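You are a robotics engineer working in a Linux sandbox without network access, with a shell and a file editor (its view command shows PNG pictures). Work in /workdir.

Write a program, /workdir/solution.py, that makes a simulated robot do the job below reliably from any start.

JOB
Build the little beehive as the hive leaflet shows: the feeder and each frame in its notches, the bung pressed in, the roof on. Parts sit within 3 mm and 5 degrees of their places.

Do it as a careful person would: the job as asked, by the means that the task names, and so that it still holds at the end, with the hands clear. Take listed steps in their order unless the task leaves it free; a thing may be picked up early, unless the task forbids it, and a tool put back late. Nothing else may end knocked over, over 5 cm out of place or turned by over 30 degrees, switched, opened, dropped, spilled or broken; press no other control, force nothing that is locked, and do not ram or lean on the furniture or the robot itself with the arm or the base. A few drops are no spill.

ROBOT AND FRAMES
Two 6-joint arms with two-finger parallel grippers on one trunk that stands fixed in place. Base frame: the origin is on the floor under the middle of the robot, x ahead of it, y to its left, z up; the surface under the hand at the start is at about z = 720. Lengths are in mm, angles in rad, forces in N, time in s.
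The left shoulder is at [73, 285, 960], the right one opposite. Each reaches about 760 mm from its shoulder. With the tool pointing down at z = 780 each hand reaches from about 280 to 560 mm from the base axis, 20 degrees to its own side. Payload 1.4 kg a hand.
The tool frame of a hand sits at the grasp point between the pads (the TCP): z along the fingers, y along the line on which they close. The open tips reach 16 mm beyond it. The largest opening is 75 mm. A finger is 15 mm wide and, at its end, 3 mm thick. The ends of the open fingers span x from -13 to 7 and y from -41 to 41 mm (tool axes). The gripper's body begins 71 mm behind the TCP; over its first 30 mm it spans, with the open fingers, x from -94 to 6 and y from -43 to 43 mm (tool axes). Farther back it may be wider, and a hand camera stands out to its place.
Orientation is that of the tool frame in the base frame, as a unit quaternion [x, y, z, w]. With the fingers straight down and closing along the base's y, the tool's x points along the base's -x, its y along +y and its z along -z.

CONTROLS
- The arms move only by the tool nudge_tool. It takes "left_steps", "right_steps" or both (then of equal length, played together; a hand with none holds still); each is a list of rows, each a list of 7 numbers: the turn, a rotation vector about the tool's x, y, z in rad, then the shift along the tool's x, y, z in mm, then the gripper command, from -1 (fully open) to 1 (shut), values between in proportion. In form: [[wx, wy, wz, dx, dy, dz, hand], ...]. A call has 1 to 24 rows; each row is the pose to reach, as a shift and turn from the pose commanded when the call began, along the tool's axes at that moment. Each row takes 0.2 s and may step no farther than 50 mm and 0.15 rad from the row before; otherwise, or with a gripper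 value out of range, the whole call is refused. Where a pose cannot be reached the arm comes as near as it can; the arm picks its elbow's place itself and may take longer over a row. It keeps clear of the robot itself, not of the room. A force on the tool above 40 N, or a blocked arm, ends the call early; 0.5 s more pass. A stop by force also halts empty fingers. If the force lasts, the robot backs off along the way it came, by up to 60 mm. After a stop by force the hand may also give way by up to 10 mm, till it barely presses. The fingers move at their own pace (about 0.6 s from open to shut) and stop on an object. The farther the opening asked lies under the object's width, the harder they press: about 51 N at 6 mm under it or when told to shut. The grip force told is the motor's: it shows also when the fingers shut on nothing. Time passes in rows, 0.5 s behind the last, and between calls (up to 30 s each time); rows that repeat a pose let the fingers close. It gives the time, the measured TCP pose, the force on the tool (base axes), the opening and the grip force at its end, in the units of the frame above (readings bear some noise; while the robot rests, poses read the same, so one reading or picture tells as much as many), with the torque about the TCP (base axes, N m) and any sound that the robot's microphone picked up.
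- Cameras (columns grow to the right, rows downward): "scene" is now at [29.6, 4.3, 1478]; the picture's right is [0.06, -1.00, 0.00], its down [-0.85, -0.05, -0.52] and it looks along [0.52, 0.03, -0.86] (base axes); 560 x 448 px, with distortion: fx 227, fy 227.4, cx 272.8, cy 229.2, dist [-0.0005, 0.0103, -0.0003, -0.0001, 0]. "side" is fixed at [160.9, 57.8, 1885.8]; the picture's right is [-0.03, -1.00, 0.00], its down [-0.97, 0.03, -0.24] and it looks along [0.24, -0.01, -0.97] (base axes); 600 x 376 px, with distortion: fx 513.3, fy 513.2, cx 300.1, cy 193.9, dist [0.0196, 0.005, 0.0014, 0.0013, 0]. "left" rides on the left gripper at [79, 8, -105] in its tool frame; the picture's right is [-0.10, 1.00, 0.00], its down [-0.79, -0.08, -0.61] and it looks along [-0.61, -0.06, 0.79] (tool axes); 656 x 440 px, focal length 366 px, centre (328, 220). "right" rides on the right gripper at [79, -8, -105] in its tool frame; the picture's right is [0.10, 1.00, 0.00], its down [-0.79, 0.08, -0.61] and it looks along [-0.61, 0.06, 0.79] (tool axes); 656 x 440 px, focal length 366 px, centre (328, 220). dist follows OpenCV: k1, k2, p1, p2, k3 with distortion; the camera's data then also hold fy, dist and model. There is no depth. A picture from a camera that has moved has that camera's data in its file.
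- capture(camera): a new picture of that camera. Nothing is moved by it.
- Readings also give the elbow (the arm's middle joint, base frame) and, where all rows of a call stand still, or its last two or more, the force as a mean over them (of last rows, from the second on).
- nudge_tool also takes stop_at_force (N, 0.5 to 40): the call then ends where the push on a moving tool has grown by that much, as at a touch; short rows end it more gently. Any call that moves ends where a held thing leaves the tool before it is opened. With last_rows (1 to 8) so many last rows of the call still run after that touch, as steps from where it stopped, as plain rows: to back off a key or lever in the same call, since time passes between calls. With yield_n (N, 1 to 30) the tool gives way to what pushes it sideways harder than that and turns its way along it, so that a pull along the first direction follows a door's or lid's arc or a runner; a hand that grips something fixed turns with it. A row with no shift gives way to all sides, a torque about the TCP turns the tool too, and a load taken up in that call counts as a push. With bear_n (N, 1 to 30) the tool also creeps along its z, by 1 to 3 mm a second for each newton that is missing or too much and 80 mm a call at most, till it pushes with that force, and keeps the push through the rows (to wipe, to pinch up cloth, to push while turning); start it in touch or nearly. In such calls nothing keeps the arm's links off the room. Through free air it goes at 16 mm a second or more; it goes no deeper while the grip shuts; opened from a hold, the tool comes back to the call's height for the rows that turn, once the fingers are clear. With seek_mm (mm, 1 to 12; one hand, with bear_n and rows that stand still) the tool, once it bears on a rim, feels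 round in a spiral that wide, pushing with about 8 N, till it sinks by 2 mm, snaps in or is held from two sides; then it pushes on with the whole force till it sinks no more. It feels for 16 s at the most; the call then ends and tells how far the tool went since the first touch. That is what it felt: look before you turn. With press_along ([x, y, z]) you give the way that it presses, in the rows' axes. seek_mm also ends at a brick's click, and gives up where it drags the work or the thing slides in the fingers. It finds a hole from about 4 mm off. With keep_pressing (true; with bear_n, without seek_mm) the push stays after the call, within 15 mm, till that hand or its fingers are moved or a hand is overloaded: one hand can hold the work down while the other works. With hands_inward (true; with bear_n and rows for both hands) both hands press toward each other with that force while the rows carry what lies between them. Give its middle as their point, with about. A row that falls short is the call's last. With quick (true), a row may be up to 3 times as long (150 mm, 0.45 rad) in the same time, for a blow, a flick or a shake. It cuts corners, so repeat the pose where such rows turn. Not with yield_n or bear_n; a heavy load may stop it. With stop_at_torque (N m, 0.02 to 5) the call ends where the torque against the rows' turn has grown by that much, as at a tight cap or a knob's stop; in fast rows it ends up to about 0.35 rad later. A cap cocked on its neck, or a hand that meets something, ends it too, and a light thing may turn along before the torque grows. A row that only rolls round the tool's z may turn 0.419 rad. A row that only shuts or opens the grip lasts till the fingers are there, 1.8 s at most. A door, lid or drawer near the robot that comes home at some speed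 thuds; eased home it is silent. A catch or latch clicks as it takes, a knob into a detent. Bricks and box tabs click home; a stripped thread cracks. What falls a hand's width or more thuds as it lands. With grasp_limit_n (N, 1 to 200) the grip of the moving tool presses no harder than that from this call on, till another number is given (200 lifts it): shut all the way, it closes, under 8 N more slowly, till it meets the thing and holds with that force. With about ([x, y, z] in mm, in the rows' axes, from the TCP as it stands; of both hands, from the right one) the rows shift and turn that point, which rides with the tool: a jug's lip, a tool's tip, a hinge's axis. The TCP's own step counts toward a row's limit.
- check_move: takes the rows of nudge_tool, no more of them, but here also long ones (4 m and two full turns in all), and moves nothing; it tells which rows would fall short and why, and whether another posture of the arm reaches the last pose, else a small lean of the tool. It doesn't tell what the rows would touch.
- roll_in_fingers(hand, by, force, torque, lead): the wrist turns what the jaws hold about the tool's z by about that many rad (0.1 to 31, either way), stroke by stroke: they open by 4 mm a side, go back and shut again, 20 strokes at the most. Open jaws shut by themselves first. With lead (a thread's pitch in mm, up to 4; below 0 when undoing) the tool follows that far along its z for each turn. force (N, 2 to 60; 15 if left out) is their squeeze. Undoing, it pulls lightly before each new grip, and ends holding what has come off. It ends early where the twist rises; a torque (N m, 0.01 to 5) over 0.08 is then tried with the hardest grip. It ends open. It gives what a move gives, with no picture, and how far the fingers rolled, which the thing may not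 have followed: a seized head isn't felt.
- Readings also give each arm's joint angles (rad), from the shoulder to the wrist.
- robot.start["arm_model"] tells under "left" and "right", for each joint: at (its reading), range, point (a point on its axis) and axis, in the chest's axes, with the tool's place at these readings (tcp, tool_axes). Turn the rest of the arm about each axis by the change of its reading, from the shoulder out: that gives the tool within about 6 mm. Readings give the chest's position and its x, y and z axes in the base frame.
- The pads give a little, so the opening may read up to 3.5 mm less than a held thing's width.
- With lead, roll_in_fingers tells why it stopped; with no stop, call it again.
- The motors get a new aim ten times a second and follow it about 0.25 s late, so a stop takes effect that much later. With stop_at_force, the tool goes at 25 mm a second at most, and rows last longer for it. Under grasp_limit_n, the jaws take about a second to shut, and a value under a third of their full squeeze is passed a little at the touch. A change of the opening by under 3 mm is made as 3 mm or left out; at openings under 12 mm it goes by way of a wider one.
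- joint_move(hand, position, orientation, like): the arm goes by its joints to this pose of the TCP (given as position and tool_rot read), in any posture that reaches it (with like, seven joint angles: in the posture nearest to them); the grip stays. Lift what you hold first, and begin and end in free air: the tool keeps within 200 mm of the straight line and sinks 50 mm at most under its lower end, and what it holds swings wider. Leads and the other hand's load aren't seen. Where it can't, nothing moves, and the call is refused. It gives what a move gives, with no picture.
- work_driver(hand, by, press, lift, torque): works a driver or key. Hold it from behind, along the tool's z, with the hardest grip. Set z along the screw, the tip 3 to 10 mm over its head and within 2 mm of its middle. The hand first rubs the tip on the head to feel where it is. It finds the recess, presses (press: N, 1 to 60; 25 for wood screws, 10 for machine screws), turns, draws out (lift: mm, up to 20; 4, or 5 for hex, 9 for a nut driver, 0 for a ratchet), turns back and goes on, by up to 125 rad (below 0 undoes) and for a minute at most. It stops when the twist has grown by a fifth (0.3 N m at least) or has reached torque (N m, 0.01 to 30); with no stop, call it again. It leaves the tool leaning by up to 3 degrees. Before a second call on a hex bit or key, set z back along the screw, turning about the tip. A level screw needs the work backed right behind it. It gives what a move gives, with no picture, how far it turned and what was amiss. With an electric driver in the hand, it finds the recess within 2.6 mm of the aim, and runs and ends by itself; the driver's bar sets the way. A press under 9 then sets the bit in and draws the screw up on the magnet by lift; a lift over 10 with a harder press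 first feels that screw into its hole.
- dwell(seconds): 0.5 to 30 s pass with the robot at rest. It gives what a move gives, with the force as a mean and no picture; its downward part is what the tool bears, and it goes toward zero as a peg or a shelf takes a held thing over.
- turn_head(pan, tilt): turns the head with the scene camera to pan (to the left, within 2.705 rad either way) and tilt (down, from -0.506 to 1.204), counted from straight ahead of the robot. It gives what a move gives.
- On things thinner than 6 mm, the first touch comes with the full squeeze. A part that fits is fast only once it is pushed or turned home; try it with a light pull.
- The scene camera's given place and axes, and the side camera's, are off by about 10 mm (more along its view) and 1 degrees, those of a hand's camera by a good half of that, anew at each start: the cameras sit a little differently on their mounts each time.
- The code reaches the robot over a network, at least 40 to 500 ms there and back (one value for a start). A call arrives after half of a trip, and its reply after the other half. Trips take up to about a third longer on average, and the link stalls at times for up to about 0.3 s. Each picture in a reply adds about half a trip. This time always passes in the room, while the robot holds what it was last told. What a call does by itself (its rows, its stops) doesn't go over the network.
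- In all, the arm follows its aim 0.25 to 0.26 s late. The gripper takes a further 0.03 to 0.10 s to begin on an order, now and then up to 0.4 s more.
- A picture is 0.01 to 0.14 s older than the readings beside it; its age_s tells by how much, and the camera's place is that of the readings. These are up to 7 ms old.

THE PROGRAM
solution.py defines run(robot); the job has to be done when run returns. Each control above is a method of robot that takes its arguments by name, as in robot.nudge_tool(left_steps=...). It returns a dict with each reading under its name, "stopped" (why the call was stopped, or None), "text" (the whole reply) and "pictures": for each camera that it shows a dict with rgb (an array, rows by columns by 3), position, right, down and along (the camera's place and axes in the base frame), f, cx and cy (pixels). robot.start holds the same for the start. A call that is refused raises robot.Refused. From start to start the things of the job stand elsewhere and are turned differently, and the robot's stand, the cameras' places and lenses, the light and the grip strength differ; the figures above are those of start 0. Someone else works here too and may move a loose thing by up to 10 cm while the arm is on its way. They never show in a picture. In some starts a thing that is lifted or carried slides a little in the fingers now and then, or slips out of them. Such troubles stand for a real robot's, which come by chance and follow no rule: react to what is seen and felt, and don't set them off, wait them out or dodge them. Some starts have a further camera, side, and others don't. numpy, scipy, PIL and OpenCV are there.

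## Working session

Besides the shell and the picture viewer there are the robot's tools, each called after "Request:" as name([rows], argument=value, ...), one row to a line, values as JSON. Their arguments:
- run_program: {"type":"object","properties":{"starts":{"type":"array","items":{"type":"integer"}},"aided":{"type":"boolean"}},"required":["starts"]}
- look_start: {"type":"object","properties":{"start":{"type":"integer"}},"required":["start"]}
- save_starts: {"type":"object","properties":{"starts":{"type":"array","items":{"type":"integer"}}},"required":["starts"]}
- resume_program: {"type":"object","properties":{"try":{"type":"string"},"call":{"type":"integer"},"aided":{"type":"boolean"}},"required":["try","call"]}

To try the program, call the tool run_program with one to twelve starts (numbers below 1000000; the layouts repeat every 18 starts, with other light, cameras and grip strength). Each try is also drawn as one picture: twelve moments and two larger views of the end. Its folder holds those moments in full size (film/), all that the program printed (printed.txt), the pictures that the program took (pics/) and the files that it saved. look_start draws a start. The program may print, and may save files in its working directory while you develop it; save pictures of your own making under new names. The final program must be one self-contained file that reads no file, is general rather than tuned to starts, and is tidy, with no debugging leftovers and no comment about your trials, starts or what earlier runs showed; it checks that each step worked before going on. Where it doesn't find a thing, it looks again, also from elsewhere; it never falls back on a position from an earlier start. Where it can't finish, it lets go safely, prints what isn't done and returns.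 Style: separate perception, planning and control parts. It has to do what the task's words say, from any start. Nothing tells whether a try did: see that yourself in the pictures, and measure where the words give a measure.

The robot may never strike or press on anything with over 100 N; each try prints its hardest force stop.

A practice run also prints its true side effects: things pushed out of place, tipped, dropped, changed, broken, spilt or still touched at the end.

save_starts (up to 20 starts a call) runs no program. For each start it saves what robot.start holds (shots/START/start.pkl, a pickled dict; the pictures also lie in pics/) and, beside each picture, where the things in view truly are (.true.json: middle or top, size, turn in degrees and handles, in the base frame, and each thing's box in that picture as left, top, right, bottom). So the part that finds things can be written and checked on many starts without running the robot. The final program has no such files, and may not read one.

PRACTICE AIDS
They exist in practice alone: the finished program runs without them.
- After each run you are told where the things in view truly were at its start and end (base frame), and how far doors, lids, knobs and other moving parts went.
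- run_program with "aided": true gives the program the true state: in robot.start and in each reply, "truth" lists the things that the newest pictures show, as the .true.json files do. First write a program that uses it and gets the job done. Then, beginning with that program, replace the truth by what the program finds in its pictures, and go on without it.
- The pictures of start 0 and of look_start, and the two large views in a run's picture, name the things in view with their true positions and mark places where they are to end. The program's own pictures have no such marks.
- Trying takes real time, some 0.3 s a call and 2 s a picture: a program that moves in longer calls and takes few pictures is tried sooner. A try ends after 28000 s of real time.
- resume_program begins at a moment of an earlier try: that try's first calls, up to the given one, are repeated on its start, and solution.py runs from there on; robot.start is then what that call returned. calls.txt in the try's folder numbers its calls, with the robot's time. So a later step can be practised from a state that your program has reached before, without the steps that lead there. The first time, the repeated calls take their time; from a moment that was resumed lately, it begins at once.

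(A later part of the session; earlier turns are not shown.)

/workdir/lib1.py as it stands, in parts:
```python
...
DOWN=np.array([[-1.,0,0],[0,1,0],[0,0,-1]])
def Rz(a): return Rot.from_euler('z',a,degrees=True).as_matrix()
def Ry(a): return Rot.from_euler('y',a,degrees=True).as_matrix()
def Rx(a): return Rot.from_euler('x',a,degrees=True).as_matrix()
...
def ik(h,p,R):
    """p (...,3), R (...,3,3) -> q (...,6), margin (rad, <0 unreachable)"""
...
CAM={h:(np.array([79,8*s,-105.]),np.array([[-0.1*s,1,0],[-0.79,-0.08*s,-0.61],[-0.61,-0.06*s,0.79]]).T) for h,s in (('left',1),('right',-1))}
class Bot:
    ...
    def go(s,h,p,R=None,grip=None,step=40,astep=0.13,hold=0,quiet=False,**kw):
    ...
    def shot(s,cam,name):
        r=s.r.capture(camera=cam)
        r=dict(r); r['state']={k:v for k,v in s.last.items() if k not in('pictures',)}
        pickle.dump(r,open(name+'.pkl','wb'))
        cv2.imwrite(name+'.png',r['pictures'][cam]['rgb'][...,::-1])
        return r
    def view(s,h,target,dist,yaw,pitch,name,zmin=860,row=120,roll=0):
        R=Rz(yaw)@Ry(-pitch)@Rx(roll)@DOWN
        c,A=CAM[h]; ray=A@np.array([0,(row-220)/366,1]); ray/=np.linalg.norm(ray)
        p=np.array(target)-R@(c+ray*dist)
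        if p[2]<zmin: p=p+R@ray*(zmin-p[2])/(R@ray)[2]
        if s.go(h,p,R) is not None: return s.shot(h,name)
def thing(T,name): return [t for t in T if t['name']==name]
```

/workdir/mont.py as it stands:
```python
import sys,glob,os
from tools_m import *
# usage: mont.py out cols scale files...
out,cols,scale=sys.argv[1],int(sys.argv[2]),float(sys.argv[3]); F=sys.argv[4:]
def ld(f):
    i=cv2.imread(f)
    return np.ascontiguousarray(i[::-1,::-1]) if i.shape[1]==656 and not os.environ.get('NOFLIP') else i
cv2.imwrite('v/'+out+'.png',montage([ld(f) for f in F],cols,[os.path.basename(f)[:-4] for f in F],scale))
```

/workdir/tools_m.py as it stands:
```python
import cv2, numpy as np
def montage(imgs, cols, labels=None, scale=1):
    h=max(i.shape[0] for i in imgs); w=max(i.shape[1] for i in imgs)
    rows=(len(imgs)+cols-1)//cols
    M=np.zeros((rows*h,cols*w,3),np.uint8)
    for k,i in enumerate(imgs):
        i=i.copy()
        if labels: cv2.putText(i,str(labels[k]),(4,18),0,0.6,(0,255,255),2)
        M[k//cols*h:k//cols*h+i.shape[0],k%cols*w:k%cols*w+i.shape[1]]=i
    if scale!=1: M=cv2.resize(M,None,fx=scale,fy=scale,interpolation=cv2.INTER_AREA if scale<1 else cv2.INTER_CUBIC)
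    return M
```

View /workdir/v/a.png

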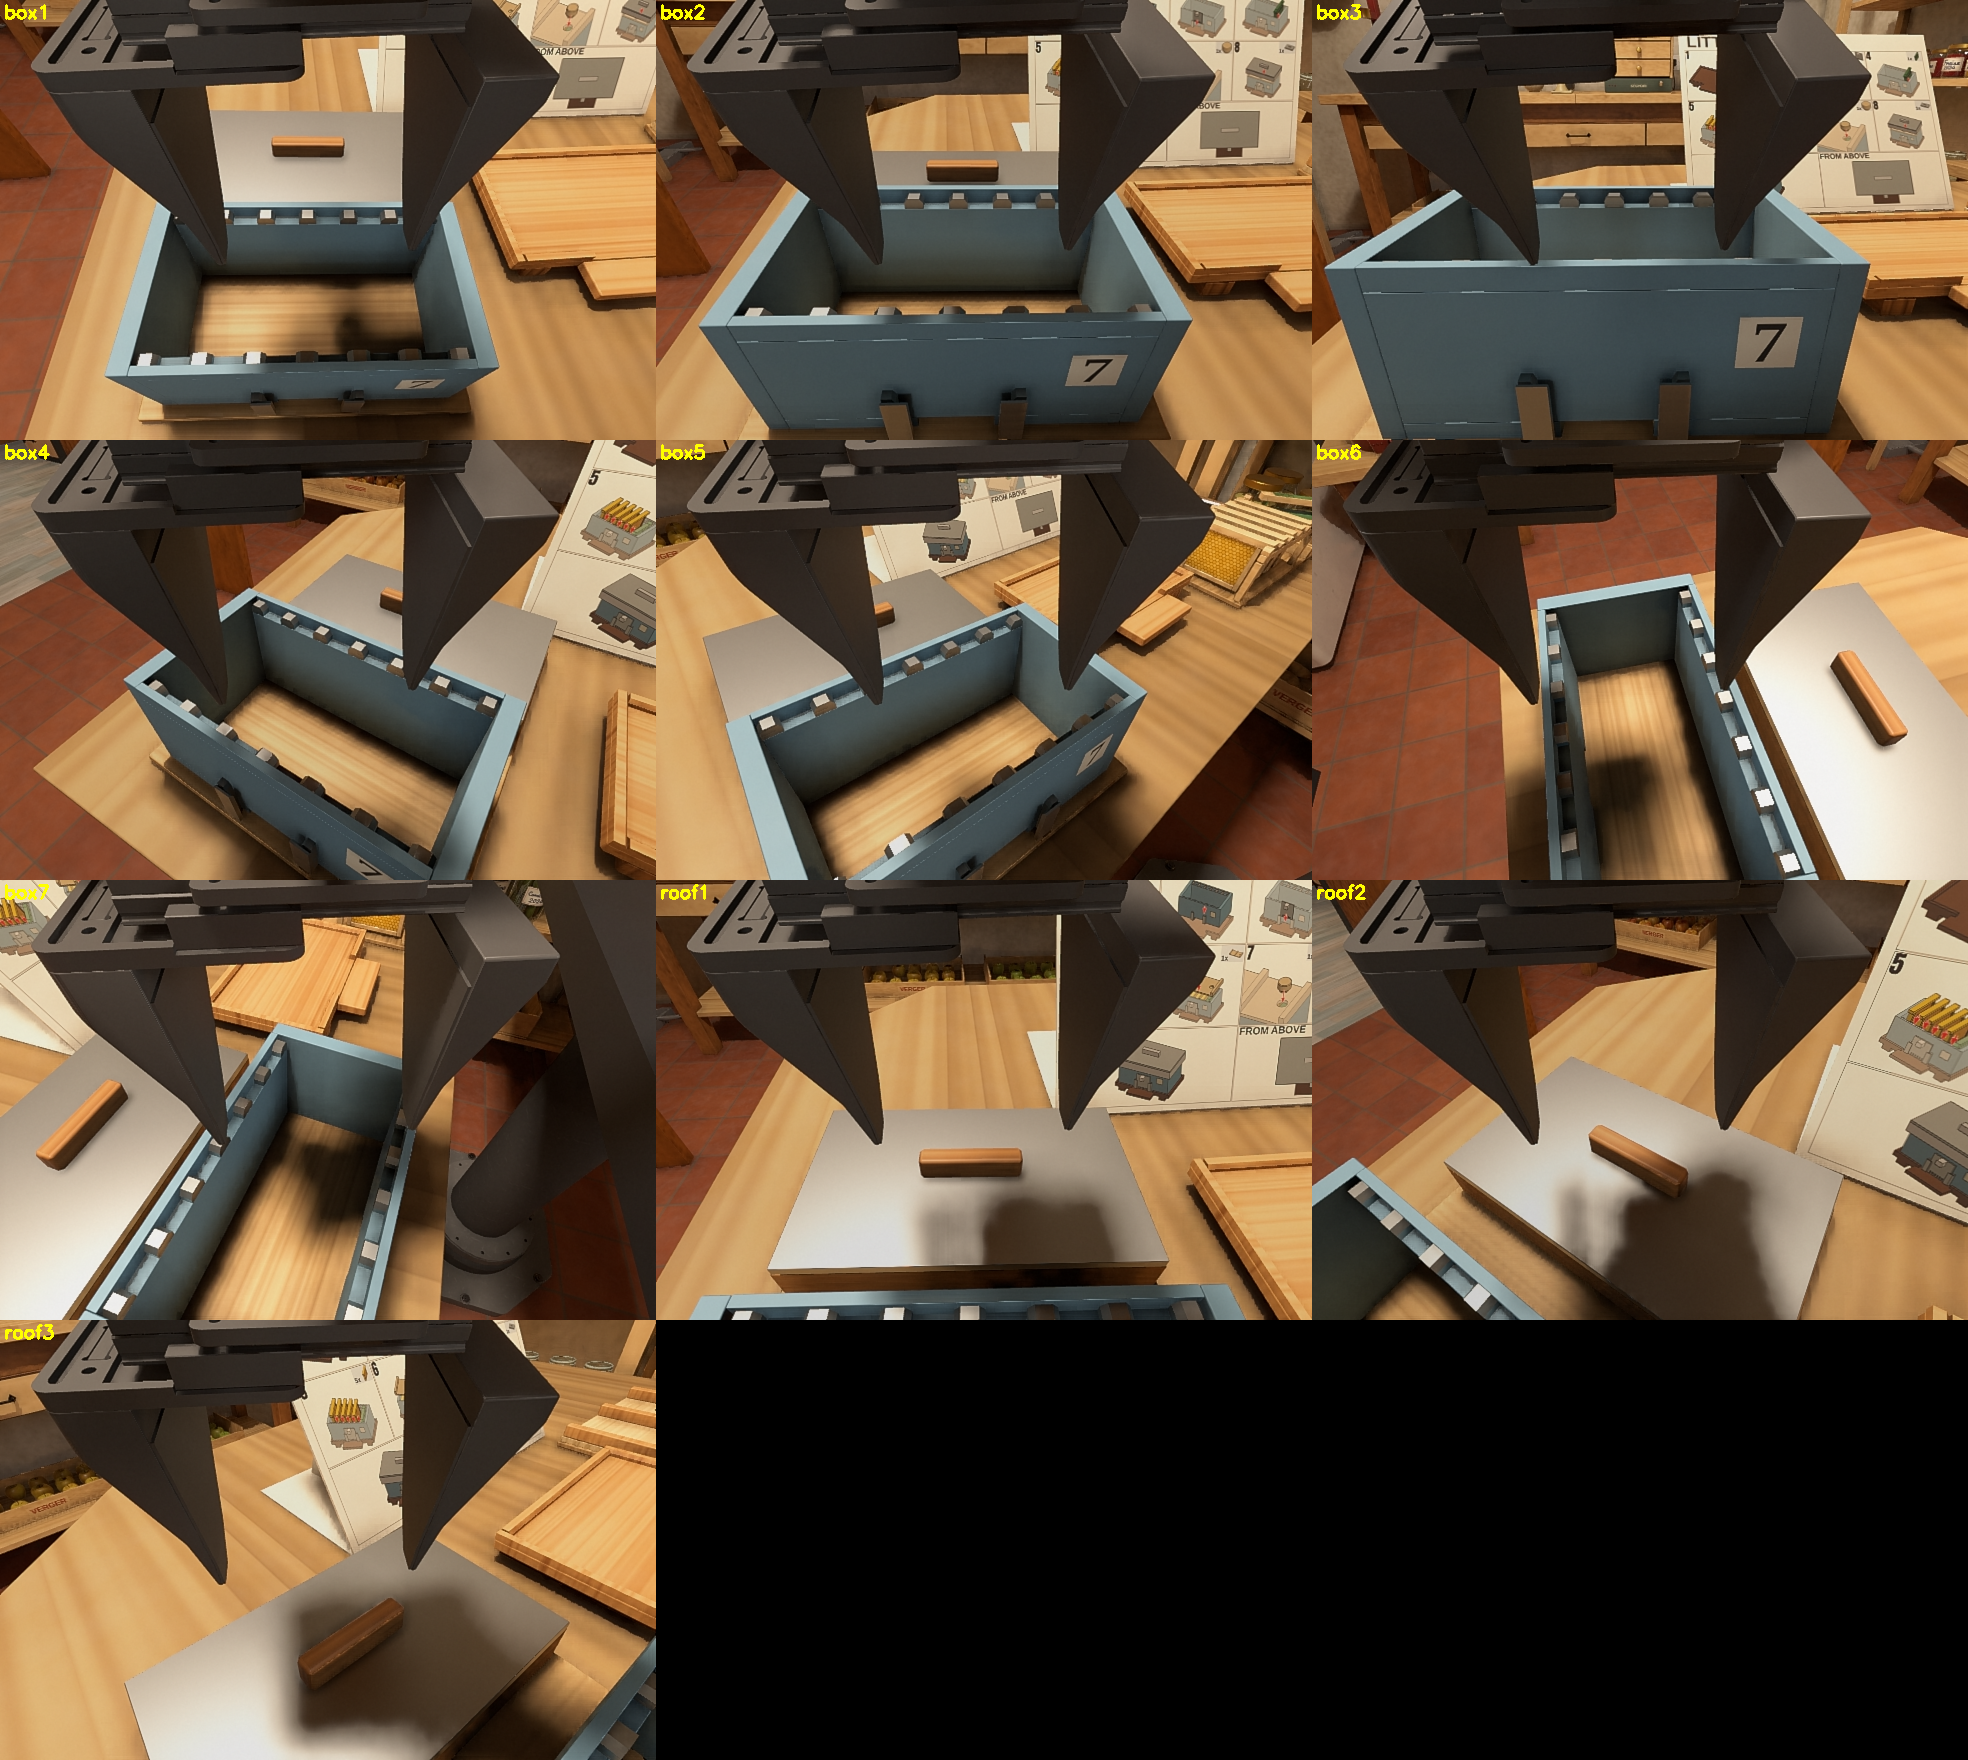

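View /workdir/v/b.png

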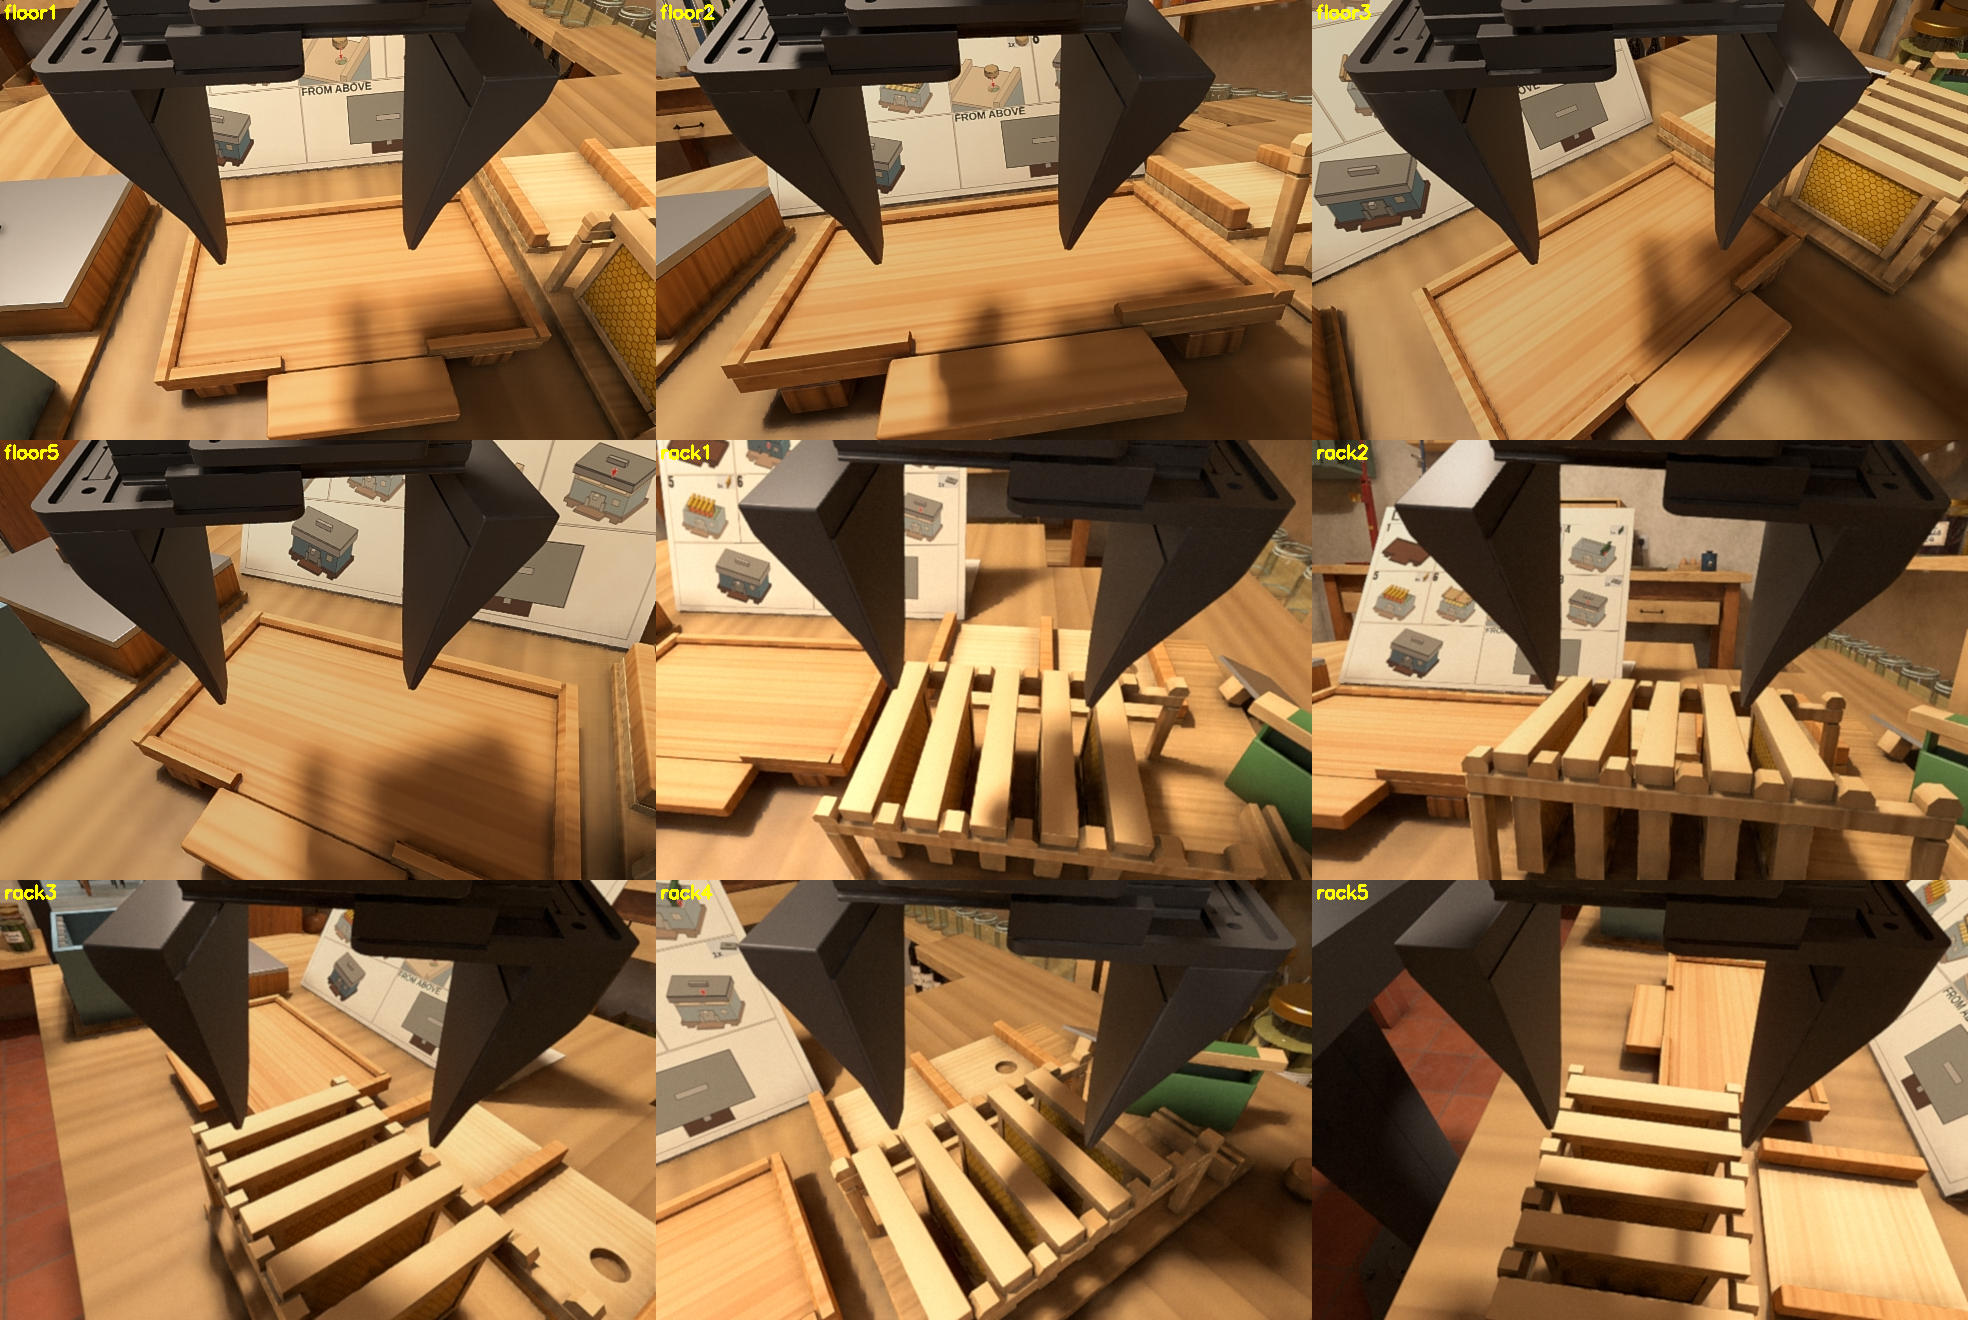

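View /workdir/v/c.png

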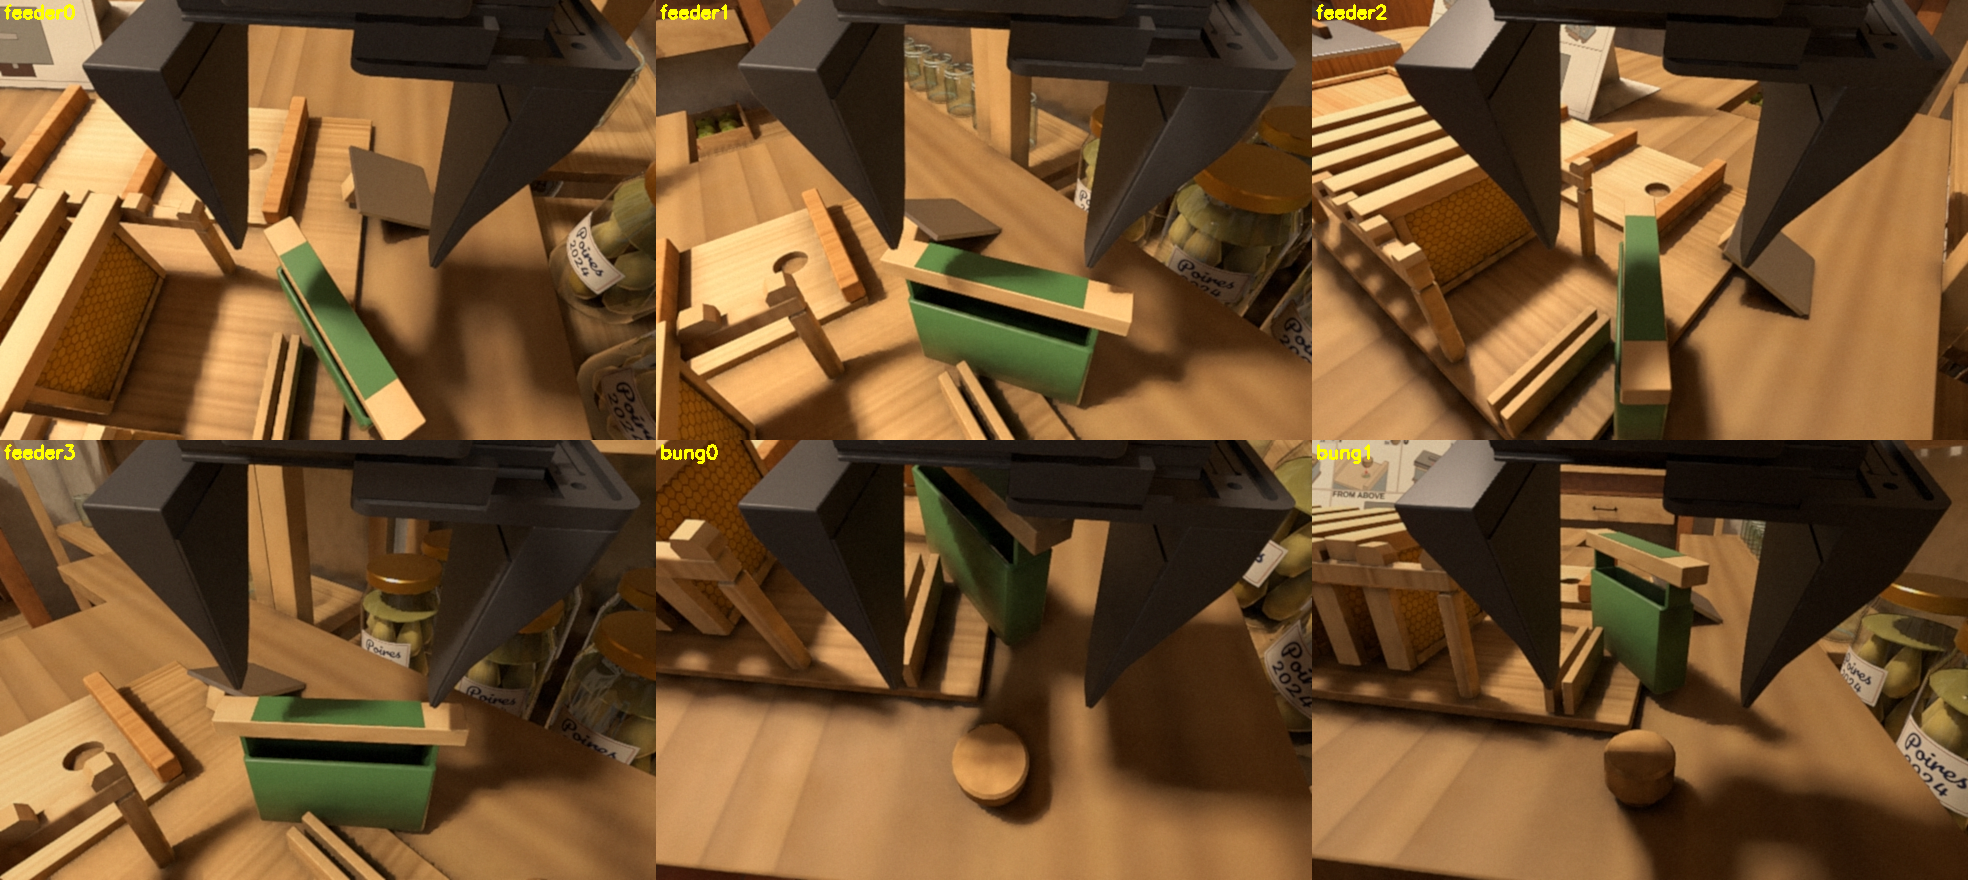

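```bash
cd /workdir; python3 - <<'E'
s=open('lib1.py').read()
s=s.replace("""        R=Rz(yaw)@Ry(-pitch)@Rx(roll)@DOWN
        c,A=CAM[h]; ray=A@np.array([0,(row-220)/366,1]); ray/=np.linalg.norm(ray)
        p=np.array(target)-R@(c+ray*dist)
        if p[2]<zmin: p=p+R@ray*(zmin-p[2])/(R@ray)[2]
""","""        for pt in range(pitch,70,3):
            R=Rz(yaw)@Ry(-pt)@Rx(roll)@DOWN
            c,A=CAM[h]; ray=A@np.array([0,(row-220)/366,1]); ray/=np.linalg.norm(ray)
            p=np.array(target)-R@(c+ray*dist)
            if p[2]<zmin: p=p+R@ray*(zmin-p[2])/(R@ray)[2]
            if ik(h,p,R)[1]>0.03: break
""")
open('lib1.py','w').write(s)
E
cat lib1.py > solution.py; cat >> solution.py <<'E'
def run(robot):
    b=Bot(robot); T=robot.start['truth']
    c=lambda n,k=0:np.array(thing(T,n)[k]['centre'],float)
    b.go('left',[280,350,980],Ry(-10)@DOWN)
    b.go('right',[300,-330,980],Ry(-10)@DOWN)
    b.shot('scene','scene0')
    sl=c('entrance slide'); fe=c('syrup feeder'); cr=c('crown board')
    for nm,t,V,zm in [
                   ('slide',sl,[(0,-10,210),(-45,10,210),(30,20,210),(-80,10,200)],830),
                   ('feeder',fe,[(0,-10,240),(-40,10,240)],850),
                   ('crown',cr,[(0,0,280),(30,0,280)],870)]:
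        k=0
        for yaw,pitch,dist in V:
            b.view('right',t,dist,yaw,pitch,nm+'%d'%k,zmin=zm); k+=1
        p,R=b.cmd['right']; b.go('right',[p[0]-30,p[1],900],R)
    b.go('right',[300,-330,980],Ry(-10)@DOWN)
E
```

```text
(no output)
```

Request:
run_program(starts=[2,3,5,11,15], aided=true)

```text
start 2: the program ran to its end; ended at 34 s after 23 calls; force stops 0; side effects: none; picture: runs/006_start2/film.png
truly, at the start (base frame, mm): hive box middle [424.0, 361.0, 782.0], turned -85.0 degrees; entrance slide middle [378.0, -392.0, 741.0], turned -89.0 degrees; comb frame middle [458.0, -140.0, 776.0], turned -90.0 degrees; comb frame middle [458.0, -174.0, 776.0], turned -90.0 degrees; comb frame middle [458.0, -208.0, 776.0], turned -90.0 degrees; comb frame middle [458.0, -242.0, 776.0], turned -90.0 degrees; comb frame middle [458.0, -276.0, 776.0], turned -90.0 degrees; syrup feeder middle [458.0, -455.0, 760.0], turned -100.0 degrees; crown board middle [631.0, -308.0, 743.0], turned 101.0 degrees; hive roof middle [610.0, 379.0, 763.0], turned -85.0 degrees; cork bung middle [364.0, -180.0, 731.0], turned -71.0 degrees; frame board middle [540.0, -270.0, 767.0], turned -90.0 degrees; hive floor middle [545.0, 50.0, 739.0], turned -90.0 degrees; hive box board middle [520.0, 370.0, 725.0], turned -85.0 degrees; bottled plums jar middle [363.0, -670.0, 1003.0], turned -176.0 degrees; bottled plums jar middle [486.0, -670.0, 1003.0], turned 168.0 degrees
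truly, at the end (base frame, mm): hive box middle [424.0, 361.0, 782.0], turned -85.0 degrees; entrance slide middle [378.0, -392.0, 741.0], turned -89.0 degrees; comb frame middle [458.0, -140.0, 776.0], turned -90.0 degrees; comb frame middle [458.0, -174.0, 776.0], turned -90.0 degrees; comb frame middle [458.0, -208.0, 776.0], turned -90.0 degrees; comb frame middle [458.0, -242.0, 776.0], turned -90.0 degrees; comb frame middle [458.0, -276.0, 776.0], turned -90.0 degrees; syrup feeder middle [458.0, -455.0, 760.0], turned -100.0 degrees; crown board middle [631.0, -308.0, 743.0], turned 101.0 degrees; hive roof middle [610.0, 379.0, 763.0], turned -85.0 degrees; cork bung middle [364.0, -180.0, 731.0], turned -71.0 degrees; frame board middle [540.0, -270.0, 767.0], turned -90.0 degrees; bottled plums jar middle [363.0, -670.0, 1003.0], turned -176.0 degrees; hive box board middle [520.0, 370.0, 725.0], turned -85.0 degrees; bottled ratatouille jar middle [122.0, -671.0, 1003.0], turned -166.0 degrees; bottled plums jar middle [486.0, -670.0, 1003.0], turned 168.0 degrees
left cmd [280. 350. 980.] err [ 1.8 -0.5 -2. ] [0.3 0.  0. ] F [2.3, -0.3, 0.8] w 75.0 0.1 t: 2.2
right cmd [ 300. -330.  980.] err [ 0.8  0.9 -0.8] [-0.3  0.1 -0. ] F [-1.3, 1.9, -1.1] w 75.0 0.1 t: 3.6
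right cmd [ 392.3 -391.8  830. ] err [-2.1  4.8  1.4] [-0.  -0.4 -0.3] F [-5.3, 2.3, 0.0] w 75.0 0.0 t: 5.9
right cmd [ 365.9 -379.6  830. ] err [-0.8  0.9 -1.2] [ 0.3 -0.   0.3] F [4.9, -1.7, 0.6] w 75.0 0.2 t: 8.7
right cmd [ 346.4 -410.3  830. ] err [ 2.1  0.1 -0.6] [-0.2 -0.2 -0. ] F [1.0, -0.6, -1.3] w 75.0 0.1 t: 12.3
right cmd [ 375.2 -374.9  830. ] err [ 0.3 -0.9 -0.1] [-0.1 -0.4 -0.1] F [2.7, -1.0, -0.9] w 75.0 0.0 t: 16.7
right cmd [ 345.2 -374.9  900. ] err [ 1.4  2.3 -2.4] [ 0.2 -0.2 -0.2] F [3.2, 0.4, -0.2] w 75.0 0.2 t: 18.5
right cmd [ 460.  -455.8  877.4] err [-0.1  0.2  1.6] [-0.  -0.  -0.2] F [-9.6, 2.7, -1.7] w 75.0 0.0 t: 21.7
right cmd [ 432.6 -434.8  872.8] err [ 1.   0.4 -2.6] [ 0.2 -0.1  0.3] F [4.7, -2.4, 1.0] w 75.0 0.1 t: 24.2
right cmd [ 402.6 -434.8  900. ] err [ 2.  -0.4 -0.4] [-0.2 -0.4 -0. ] F [4.7, -1.4, -0.4] w 75.0 0.1 t: 26.0
right cmd [ 564.6 -310.3  884.3] err [ 1.4  0.1 -1.5] [-0.2 -0.2 -0.5] F [-12.6, 0.1, -2.3] w 75.0 0.0 t: 28.1
right cmd [ 574.6 -343.2  884.3] err [ 0.8 -1.   0.3] [-0.1 -0.1 -0.2] F [-10.2, 0.6, -1.8] w 75.0 0.1 t: 30.4
right cmd [ 544.6 -343.2  900. ] err [-3.2 -0.3 -6.6] [-0.1  0.7 -0.3] F [7.5, 0.3, 0.0] w 75.0 0.1 t: 31.9
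right cmd [ 300. -330.  980.] err [ 3.3 -2.6 -0.2] [ 0.3 -0.6  0.6] F [-1.4, 0.5, -1.9] w 75.0 0.0 t: 34.1

start 3: the program ran to its end; ended at 34 s after 23 calls; force stops 0; side effects: none; picture: runs/006_start3/film.png
truly, at the start (base frame, mm): hive box middle [305.0, 473.0, 782.0], turned 73.0 degrees; entrance slide middle [419.0, -412.0, 728.0], turned -3.0 degrees; comb frame middle [334.0, -129.0, 776.0], turned -91.0 degrees; comb frame middle [334.0, -163.0, 776.0], turned -91.0 degrees; comb frame middle [333.0, -197.0, 776.0], turned -91.0 degrees; comb frame middle [333.0, -231.0, 776.0], turned -91.0 degrees; comb frame middle [333.0, -265.0, 776.0], turned -91.0 degrees; syrup feeder middle [332.0, -299.0, 776.0], turned -91.0 degrees; crown board middle [495.0, -230.0, 743.0], turned -91.0 degrees; hive roof middle [555.0, 420.0, 760.0], turned 94.0 degrees; cork bung middle [242.0, -464.0, 731.0], turned 63.0 degrees; frame board middle [415.0, -260.0, 767.0], turned -91.0 degrees; hive floor middle [395.0, 50.0, 739.0], turned -90.0 degrees; bottled plums jar middle [336.0, -670.0, 1003.0], turned 168.0 degrees; hive box board middle [388.0, 375.0, 725.0], turned -91.0 degrees; hive leaflet middle [688.0, 33.0, 853.0], turned -91.0 degrees
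truly, at the end (base frame, mm): hive box middle [305.0, 473.0, 782.0], turned 73.0 degrees; entrance slide middle [419.0, -412.0, 728.0], turned -3.0 degrees; comb frame middle [334.0, -129.0, 776.0], turned -91.0 degrees; comb frame middle [334.0, -163.0, 776.0], turned -91.0 degrees; comb frame middle [333.0, -197.0, 776.0], turned -91.0 degrees; comb frame middle [333.0, -231.0, 776.0], turned -91.0 degrees; comb frame middle [333.0, -265.0, 776.0], turned -91.0 degrees; syrup feeder middle [332.0, -299.0, 776.0], turned -91.0 degrees; crown board middle [495.0, -230.0, 743.0], turned -91.0 degrees; hive roof middle [555.0, 420.0, 760.0], turned 94.0 degrees; cork bung middle [242.0, -464.0, 731.0], turned 63.0 degrees; frame board middle [415.0, -260.0, 767.0], turned -91.0 degrees; hive box board middle [388.0, 375.0, 725.0], turned -91.0 degrees; bottled plums jar middle [336.0, -670.0, 1003.0], turned 168.0 degrees; bottled plums jar middle [213.0, -670.0, 1003.0], turned -176.0 degrees; hive floor middle [395.0, 50.0, 739.0], turned -90.0 degrees
left cmd [280. 350. 980.] err [-0.1  0.3 -0.6] [0.1 0.2 0.1] F [-1.0, -1.2, -2.0] w 75.0 0.1 t: 2.3
right cmd [ 300. -330.  980.] err [2.  1.7 0.3] [-0.1  0.2 -0.1] F [0.6, 2.1, -0.2] w 75.0 0.0 t: 3.5
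right cmd [ 430.4 -412.3  830. ] err [-0.5  2.7 -0.7] [ 0.3  0.2 -0.1] F [-7.6, 3.1, -0.6] w 75.0 0.0 t: 6.1
right cmd [ 400.7 -394.2  830. ] err [ 0.5  0.9 -0.5] [0.3 0.1 0.4] F [-2.1, 0.6, -0.2] w 75.0 0.1 t: 8.8
right cmd [ 377.4 -436.8  830. ] err [ 1.3  0.9 -1.4] [ 0.1  0.1 -0.1] F [1.2, 0.2, -1.0] w 75.0 0.0 t: 12.4
right cmd [ 414.2 -386.9  830. ] err [-0.1 -0.8  0.5] [ 0.3 -0.2 -0. ] F [-2.7, 0.2, -0.5] w 75.0 0.1 t: 16.7
right cmd [ 384.2 -386.9  900. ] err [-1.8  0.9 -2.3] [ 0.2  0.2 -0.1] F [4.6, -0.1, -0.6] w 75.0 0.0 t: 18.4
right cmd [ 340.1 -299.8  893.1] err [ 0.7 -2.5 -0.1] [-0.2 -0.4 -0.4] F [-0.7, -0.9, 1.8] w 75.0 0.2 t: 21.8
right cmd [ 306.6 -278.8  888.8] err [ 1.2 -0.4 -0.4] [ 0.2  0.2 -0. ] F [1.8, 0.6, 2.5] w 75.0 0.0 t: 24.2
right cmd [ 276.6 -278.8  900. ] err [ 2.2 -0.7 -0.3] [ 0.3 -0.1 -0. ] F [4.4, 1.5, 0.6] w 75.0 0.2 t: 25.8
right cmd [ 467.4 -232.3  896.7] err [ 1.5 -2.6  2.5] [-0.  -0.1 -0.5] F [-8.8, -0.7, -1.7] w 75.0 0.0 t: 27.9
right cmd [ 472.3 -245.8  896.7] err [ 1.  -1.1 -0.2] [-0.   0.1 -0.5] F [7.5, 1.1, 0.7] w 75.0 0.0 t: 30.1
right cmd [ 442.3 -245.8  900. ] err [ 2.2 -1.9 -1.7] [ 0.1  0.3 -0.2] F [6.8, 1.0, 1.6] w 75.0 0.0 t: 31.7
right cmd [ 300. -330.  980.] err [ 2.9 -0.6 -1.7] [-0.3 -0.2  0.3] F [2.5, 0.3, 1.3] w 75.0 0.0 t: 33.5

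start 5: the program ran to its end; ended at 33 s after 23 calls; force stops 0; side effects: none; picture: runs/006_start5/film.png
truly, at the start (base frame, mm): hive box middle [393.0, 348.0, 782.0], turned -91.0 degrees; entrance slide middle [371.0, -523.0, 725.0], turned 166.0 degrees; comb frame middle [445.0, -193.0, 776.0], turned -91.0 degrees; comb frame middle [444.0, -227.0, 776.0], turned -91.0 degrees; comb frame middle [443.0, -261.0, 776.0], turned -91.0 degrees; comb frame middle [443.0, -295.0, 776.0], turned -91.0 degrees; comb frame middle [442.0, -329.0, 776.0], turned -91.0 degrees; syrup feeder middle [540.0, -517.0, 766.0], turned -176.0 degrees; crown board middle [666.0, -336.0, 743.0], turned -5.0 degrees; hive roof middle [632.0, 374.0, 763.0], turned 164.0 degrees; cork bung middle [646.0, -185.0, 741.0], turned -10.0 degrees; frame board middle [524.0, -324.0, 767.0], turned -91.0 degrees; hive floor middle [495.0, 0.0, 739.0], turned -90.0 degrees; bottled plums jar middle [313.0, -720.0, 1003.0], turned -176.0 degrees; bottled plums jar middle [436.0, -720.0, 1003.0], turned 168.0 degrees; hive box board middle [489.0, 347.0, 725.0], turned -91.0 degrees
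truly, at the end (base frame, mm): hive box middle [393.0, 348.0, 782.0], turned -91.0 degrees; entrance slide middle [371.0, -523.0, 725.0], turned 166.0 degrees; comb frame middle [445.0, -193.0, 776.0], turned -91.0 degrees; comb frame middle [444.0, -227.0, 776.0], turned -91.0 degrees; comb frame middle [443.0, -261.0, 776.0], turned -91.0 degrees; comb frame middle [443.0, -295.0, 776.0], turned -91.0 degrees; comb frame middle [442.0, -329.0, 776.0], turned -91.0 degrees; syrup feeder middle [540.0, -517.0, 766.0], turned -176.0 degrees; crown board middle [666.0, -336.0, 743.0], turned -5.0 degrees; hive roof middle [632.0, 374.0, 763.0], turned 164.0 degrees; cork bung middle [646.0, -185.0, 741.0], turned -10.0 degrees; frame board middle [524.0, -324.0, 767.0], turned -91.0 degrees; hive box board middle [489.0, 347.0, 725.0], turned -91.0 degrees; bottled plums jar middle [313.0, -720.0, 1003.0], turned -176.0 degrees; bottled plums jar middle [436.0, -720.0, 1003.0], turned 168.0 degrees
left cmd [280. 350. 980.] err [-1.7  0.5  1.5] [0.2 0.2 0.5] F [-1.8, -1.9, -3.3] w 74.9 0.1 t: 2.3
right cmd [ 300. -330.  980.] err [-0.1 -0.3  0.4] [-0.2  0.1 -0.2] F [4.7, 1.1, 2.4] w 74.9 0.1 t: 3.6
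right cmd [ 381.8 -523.4  830. ] err [-2.5  0.9 -0.5] [-0.2 -0.2 -0.1] F [-5.8, 3.6, -0.6] w 74.9 0.0 t: 6.3
right cmd [ 351.2 -503.9  830. ] err [ 0.8  0.9 -0.7] [0.  0.3 0.4] F [5.4, -3.0, -1.1] w 74.9 0.0 t: 8.9
right cmd [ 327.1 -549.3  830. ] err [0.2 0.3 0.6] [-0.4 -0.2 -0.3] F [0.8, 0.9, 0.8] w 74.9 0.0 t: 12.3
right cmd [ 365.7 -496.   830. ] err [-0.8 -0.4  0.5] [-0.3 -0.1 -0.1] F [-4.8, 1.6, 0.1] w 74.9 0.0 t: 16.5
right cmd [ 335.7 -496.   900. ] err [ 0.7  1.  -2. ] [-0.2  0.3 -0.3] F [-0.5, 0.3, -0.9] w 74.9 0.1 t: 18.2
right cmd [ 505.6 -517.8  878.2] err [ 0.2 -2.1  1. ] [-0.5 -0.1 -0.3] F [-9.5, 4.7, -1.8] w 74.9 0.0 t: 21.1
right cmd [ 514.6 -496.8  878.8] err [ 0.4 -1.7  1. ] [-0.2 -0.3  0.3] F [-2.8, 0.6, -0.6] w 74.9 0.0 t: 23.6
right cmd [ 484.6 -496.8  900. ] err [1.3 2.4 1.1] [-0.1 -0.2  0.3] F [9.7, -3.4, 2.4] w 74.9 0.0 t: 25.0
right cmd [ 592.3 -338.3  880.7] err [ 1.1 -2.6  0.9] [-0.1 -0.8 -0.4] F [7.5, -1.0, 0.5] w 74.9 0.1 t: 27.0
right cmd [ 597.1 -378.4  876.6] err [1.2 0.5 2.6] [-0.2 -0.6 -0.2] F [2.1, 0.1, 0.4] w 74.9 0.1 t: 29.2
right cmd [ 567.1 -378.4  900. ] err [1.5 0.6 4.5] [-0.3 -0.7 -0.4] F [8.8, -1.1, 3.6] w 74.9 0.2 t: 30.7
right cmd [ 300. -330.  980.] err [-0.4  0.2  0.5] [ 0.3 -0.2  0. ] F [2.9, -0.5, 1.9] w 74.9 0.0 t: 33.0

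start 11: the program ran to its end; ended at 31 s after 23 calls; force stops 0; side effects: none; picture: runs/006_start11/film.png
truly, at the start (base frame, mm): hive box middle [323.0, 353.0, 782.0], turned -78.0 degrees; entrance slide middle [391.0, -477.0, 743.0], turned 102.0 degrees; comb frame middle [358.0, -240.0, 776.0], turned -90.0 degrees; comb frame middle [358.0, -274.0, 776.0], turned -90.0 degrees; comb frame middle [358.0, -308.0, 776.0], turned -90.0 degrees; comb frame middle [358.0, -342.0, 776.0], turned -90.0 degrees; comb frame middle [358.0, -376.0, 776.0], turned -90.0 degrees; syrup feeder middle [283.0, -154.0, 760.0], turned 134.0 degrees; crown board middle [520.0, -340.0, 743.0], turned -90.0 degrees; hive roof middle [579.0, 358.0, 762.0], turned -114.0 degrees; cork bung middle [339.0, -539.0, 733.0], turned 98.0 degrees; hive floor middle [445.0, -50.0, 739.0], turned -90.0 degrees; frame board middle [440.0, -370.0, 767.0], turned -90.0 degrees; hive box board middle [428.0, 282.0, 725.0], turned -90.0 degrees
truly, at the end (base frame, mm): hive box middle [323.0, 353.0, 782.0], turned -78.0 degrees; entrance slide middle [391.0, -477.0, 743.0], turned 102.0 degrees; comb frame middle [358.0, -240.0, 776.0], turned -90.0 degrees; comb frame middle [358.0, -274.0, 776.0], turned -90.0 degrees; comb frame middle [358.0, -308.0, 776.0], turned -90.0 degrees; comb frame middle [358.0, -342.0, 776.0], turned -90.0 degrees; comb frame middle [358.0, -376.0, 776.0], turned -90.0 degrees; syrup feeder middle [283.0, -154.0, 760.0], turned 134.0 degrees; crown board middle [520.0, -340.0, 743.0], turned -90.0 degrees; hive roof middle [579.0, 358.0, 762.0], turned -114.0 degrees; cork bung middle [339.0, -539.0, 733.0], turned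 98.0 degrees; frame board middle [440.0, -370.0, 767.0], turned -90.0 degrees; hive box board middle [428.0, 282.0, 725.0], turned -90.0 degrees; hive floor middle [445.0, -50.0, 739.0], turned -90.0 degrees
left cmd [280. 350. 980.] err [-1.2 -0.1 -1.6] [0.3 0.2 0.1] F [2.5, 0.2, 0.6] w 75.1 0.0 t: 2.6
right cmd [ 300. -330.  980.] err [ 1.2 -0.8  1.1] [-0.2  0.1  0.1] F [3.4, -0.3, 2.0] w 75.1 0.0 t: 3.7
right cmd [ 405.5 -476.7  830.8] err [0.2 2.6 1.3] [ 0.1 -0.   0.1] F [-0.4, 0.4, -0.8] w 75.1 0.0 t: 5.8
right cmd [ 379.6 -465.2  830.5] err [ 0.9  0.5 -0.9] [0.3 0.1 0.7] F [2.8, -1.6, -0.2] w 75.1 0.0 t: 8.2
right cmd [ 360.9 -494.3  830. ] err [ 1.4 -0.  -0.8] [-0.2  0.  -0.2] F [3.6, -3.0, 0.2] w 75.1 0.1 t: 11.3
right cmd [ 388.5 -461.1  830. ] err [-0.4 -1.2  1.8] [-0.3 -0.4  0.2] F [-2.2, 0.8, 0.3] w 75.1 0.1 t: 15.2
right cmd [ 358.5 -461.1  900. ] err [ 0.5  0.5 -2.6] [-0.1  0.2  0.1] F [-1.1, 2.4, -2.9] w 75.1 0.0 t: 16.6
right cmd [ 291.1 -154.8  877.1] err [-0.2 -0.3  0.5] [-0.4 -0.2 -0.2] F [-0.3, 0.0, -0.1] w 75.1 0.1 t: 19.6
right cmd [ 257.6 -133.8  872.8] err [ 0.9 -0.2  0.1] [-0.   0.   0.2] F [0.6, 0.2, -0.5] w 75.1 0.1 t: 21.8
right cmd [ 227.6 -133.8  900. ] err [ 0.3  0.5 -0.7] [0.1 0.2 0.3] F [2.3, 1.5, 0.5] w 75.1 0.1 t: 23.1
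right cmd [ 492.4 -342.3  896.7] err [0.3 1.1 3.1] [-0.2 -0.2 -0. ] F [4.5, -0.8, 0.2] w 75.1 0.1 t: 25.7
right cmd [ 497.3 -355.8  896.7] err [-0.8 -0.8 -2.3] [-0.2  0.4 -0.3] F [-3.4, 0.1, -2.4] w 75.1 0.1 t: 27.6
right cmd [ 467.3 -355.8  900. ] err [ 1.5  0.2 -0.6] [-0.2 -0.2 -0.3] F [6.0, -0.6, 0.4] w 75.1 0.1 t: 28.8
right cmd [ 300. -330.  980.] err [2.  0.6 1. ] [-0.3 -0.3  0.3] F [2.4, 0.2, 1.2] w 75.1 0.0 t: 30.5

start 15: the program ran to its end; ended at 30 s after 23 calls; force stops 0; side effects: none; picture: runs/006_start15/film.png
truly, at the start (base frame, mm): hive box middle [326.0, 328.0, 782.0], turned -89.0 degrees; entrance slide middle [279.0, -357.0, 728.0], turned -74.0 degrees; comb frame middle [344.0, -210.0, 776.0], turned -81.0 degrees; comb frame middle [349.0, -244.0, 776.0], turned -81.0 degrees; comb frame middle [355.0, -277.0, 776.0], turned -81.0 degrees; comb frame middle [360.0, -311.0, 776.0], turned -81.0 degrees; comb frame middle [366.0, -344.0, 776.0], turned -81.0 degrees; syrup feeder middle [370.0, -572.0, 732.0], turned 126.0 degrees; crown board middle [547.0, -315.0, 743.0], turned 92.0 degrees; hive roof middle [533.0, 395.0, 762.0], turned -95.0 degrees; cork bung middle [382.0, -414.0, 741.0], turned -105.0 degrees; frame board middle [446.0, -325.0, 767.0], turned -81.0 degrees; hive floor middle [445.0, 0.0, 739.0], turned -90.0 degrees; bottled plums jar middle [386.0, -720.0, 1003.0], turned 168.0 degrees; bottled plums jar middle [263.0, -720.0, 1003.0], turned -176.0 degrees; hive box board middle [423.0, 330.0, 725.0], turned -89.0 degrees
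truly, at the end (base frame, mm): hive box middle [326.0, 328.0, 782.0], turned -89.0 degrees; entrance slide middle [279.0, -357.0, 728.0], turned -74.0 degrees; comb frame middle [344.0, -210.0, 776.0], turned -81.0 degrees; comb frame middle [349.0, -244.0, 776.0], turned -81.0 degrees; comb frame middle [355.0, -277.0, 776.0], turned -81.0 degrees; comb frame middle [365.0, -311.0, 776.0], turned -81.0 degrees; comb frame middle [366.0, -344.0, 776.0], turned -81.0 degrees; syrup feeder middle [370.0, -572.0, 732.0], turned 126.0 degrees; crown board middle [547.0, -315.0, 743.0], turned 92.0 degrees; hive roof middle [533.0, 395.0, 762.0], turned -95.0 degrees; cork bung middle [382.0, -414.0, 741.0], turned -105.0 degrees; frame board middle [446.0, -325.0, 767.0], turned -81.0 degrees; hive box board middle [423.0, 330.0, 725.0], turned -89.0 degrees; bottled plums jar middle [263.0, -720.0, 1003.0], turned -176.0 degrees; bottled plums jar middle [386.0, -720.0, 1003.0], turned 168.0 degrees; hive floor middle [445.0, 0.0, 739.0], turned -90.0 degrees
left cmd [280. 350. 980.] err [-0.3 -0.   1.1] [0.3 0.2 0.3] F [-0.7, -1.9, -0.6] w 75.0 0.1 t: 2.4
right cmd [ 300. -330.  980.] err [ 1.2 -0.8  2.7] [-0.1 -0.3 -0.2] F [1.3, -0.9, 1.6] w 75.0 0.1 t: 3.5
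right cmd [ 290.4 -357.3  830. ] err [-0.   1.5  1.1] [ 0.4 -0.2  0.1] F [-3.0, 0.5, 0.2] w 75.0 0.1 t: 5.2
right cmd [ 260.7 -339.2  830. ] err [-0.7  0.9  0. ] [0.2 0.2 0.2] F [0.8, -0.8, 0.4] w 75.0 0.0 t: 7.5
right cmd [ 237.4 -381.8  830. ] err [ 1.8 -0.2  0.7] [-0.1 -0.3 -0.2] F [2.4, 0.0, 0.2] w 75.0 0.0 t: 10.7
right cmd [ 274.2 -331.9  830. ] err [-6.4  1.3 -1.3] [0.6 1.1 0.2] F [-2.9, -1.2, 0.7] w 75.0 0.1 t: 14.6
right cmd [ 244.2 -331.9  900. ] err [ 2.4 -0.9 -2.6] [ 0.2  0.1 -0.2] F [-0.3, 0.4, -2.2] w 75.0 0.1 t: 15.9
right cmd [ 377.9 -572.9  850. ] err [ 0.2 -0.2  0.4] [ 0.2 -0.4 -0.4] F [-4.2, 3.6, 0.0] w 75.0 0.3 t: 18.9
right cmd [ 341.9 -549.9  850. ] err [-0.4  1.  -2. ] [-0.1  0.3  0.3] F [4.5, -3.9, -0.1] w 75.0 0.0 t: 21.2
right cmd [ 311.9 -549.9  900. ] err [-1.7  2.5 -3.3] [ 0.1  0.3 -0.3] F [3.4, -3.0, 0.1] w 75.0 0.1 t: 22.5
right cmd [ 511.4 -317.3  895.1] err [-0.  -1.1  0.5] [ 0.  -0.1 -0.2] F [-10.1, 0.0, -2.6] w 75.0 0.0 t: 24.8
right cmd [ 517.3 -334.8  895.1] err [ 1.2 -0.7  1.4] [-0.1 -0.5 -0.2] F [10.1, -0.8, 1.9] w 75.0 0.1 t: 26.9
right cmd [ 487.3 -334.8  900. ] err [ 2.7  0.3 -0.2] [-0.  -0.3 -0.2] F [8.5, -0.4, 2.2] w 75.0 0.1 t: 28.0
right cmd [ 300. -330.  980.] err [ 2.9 -2.4  1.1] [ 0.2 -0.3  0.6] F [2.6, 0.0, 1.3] w 75.0 0.1 t: 29.8
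```

```bash
cd /workdir; python3 -c "
from tools_m import *
I=[];L=[]
for s in (2,3,5,11,15):
  for k in range(4):
    i=cv2.imread(f'runs/006_start{s}/slide{k}.png')[::-1,::-1]
    I.append(cv2.resize(i[200:440,190:470],None,fx=1.6,fy=1.6,interpolation=cv2.INTER_CUBIC));L.append(f'{s}_{k}')
cv2.imwrite('v/a.png',montage(I,4,L))
"; python3 mont.py b 3 0.9 runs/006_start5/feeder?.png runs/006_start15/feeder?.png runs/006_start5/crown0.png runs/006_start11/crown0.png
```

```text
(no output)
```

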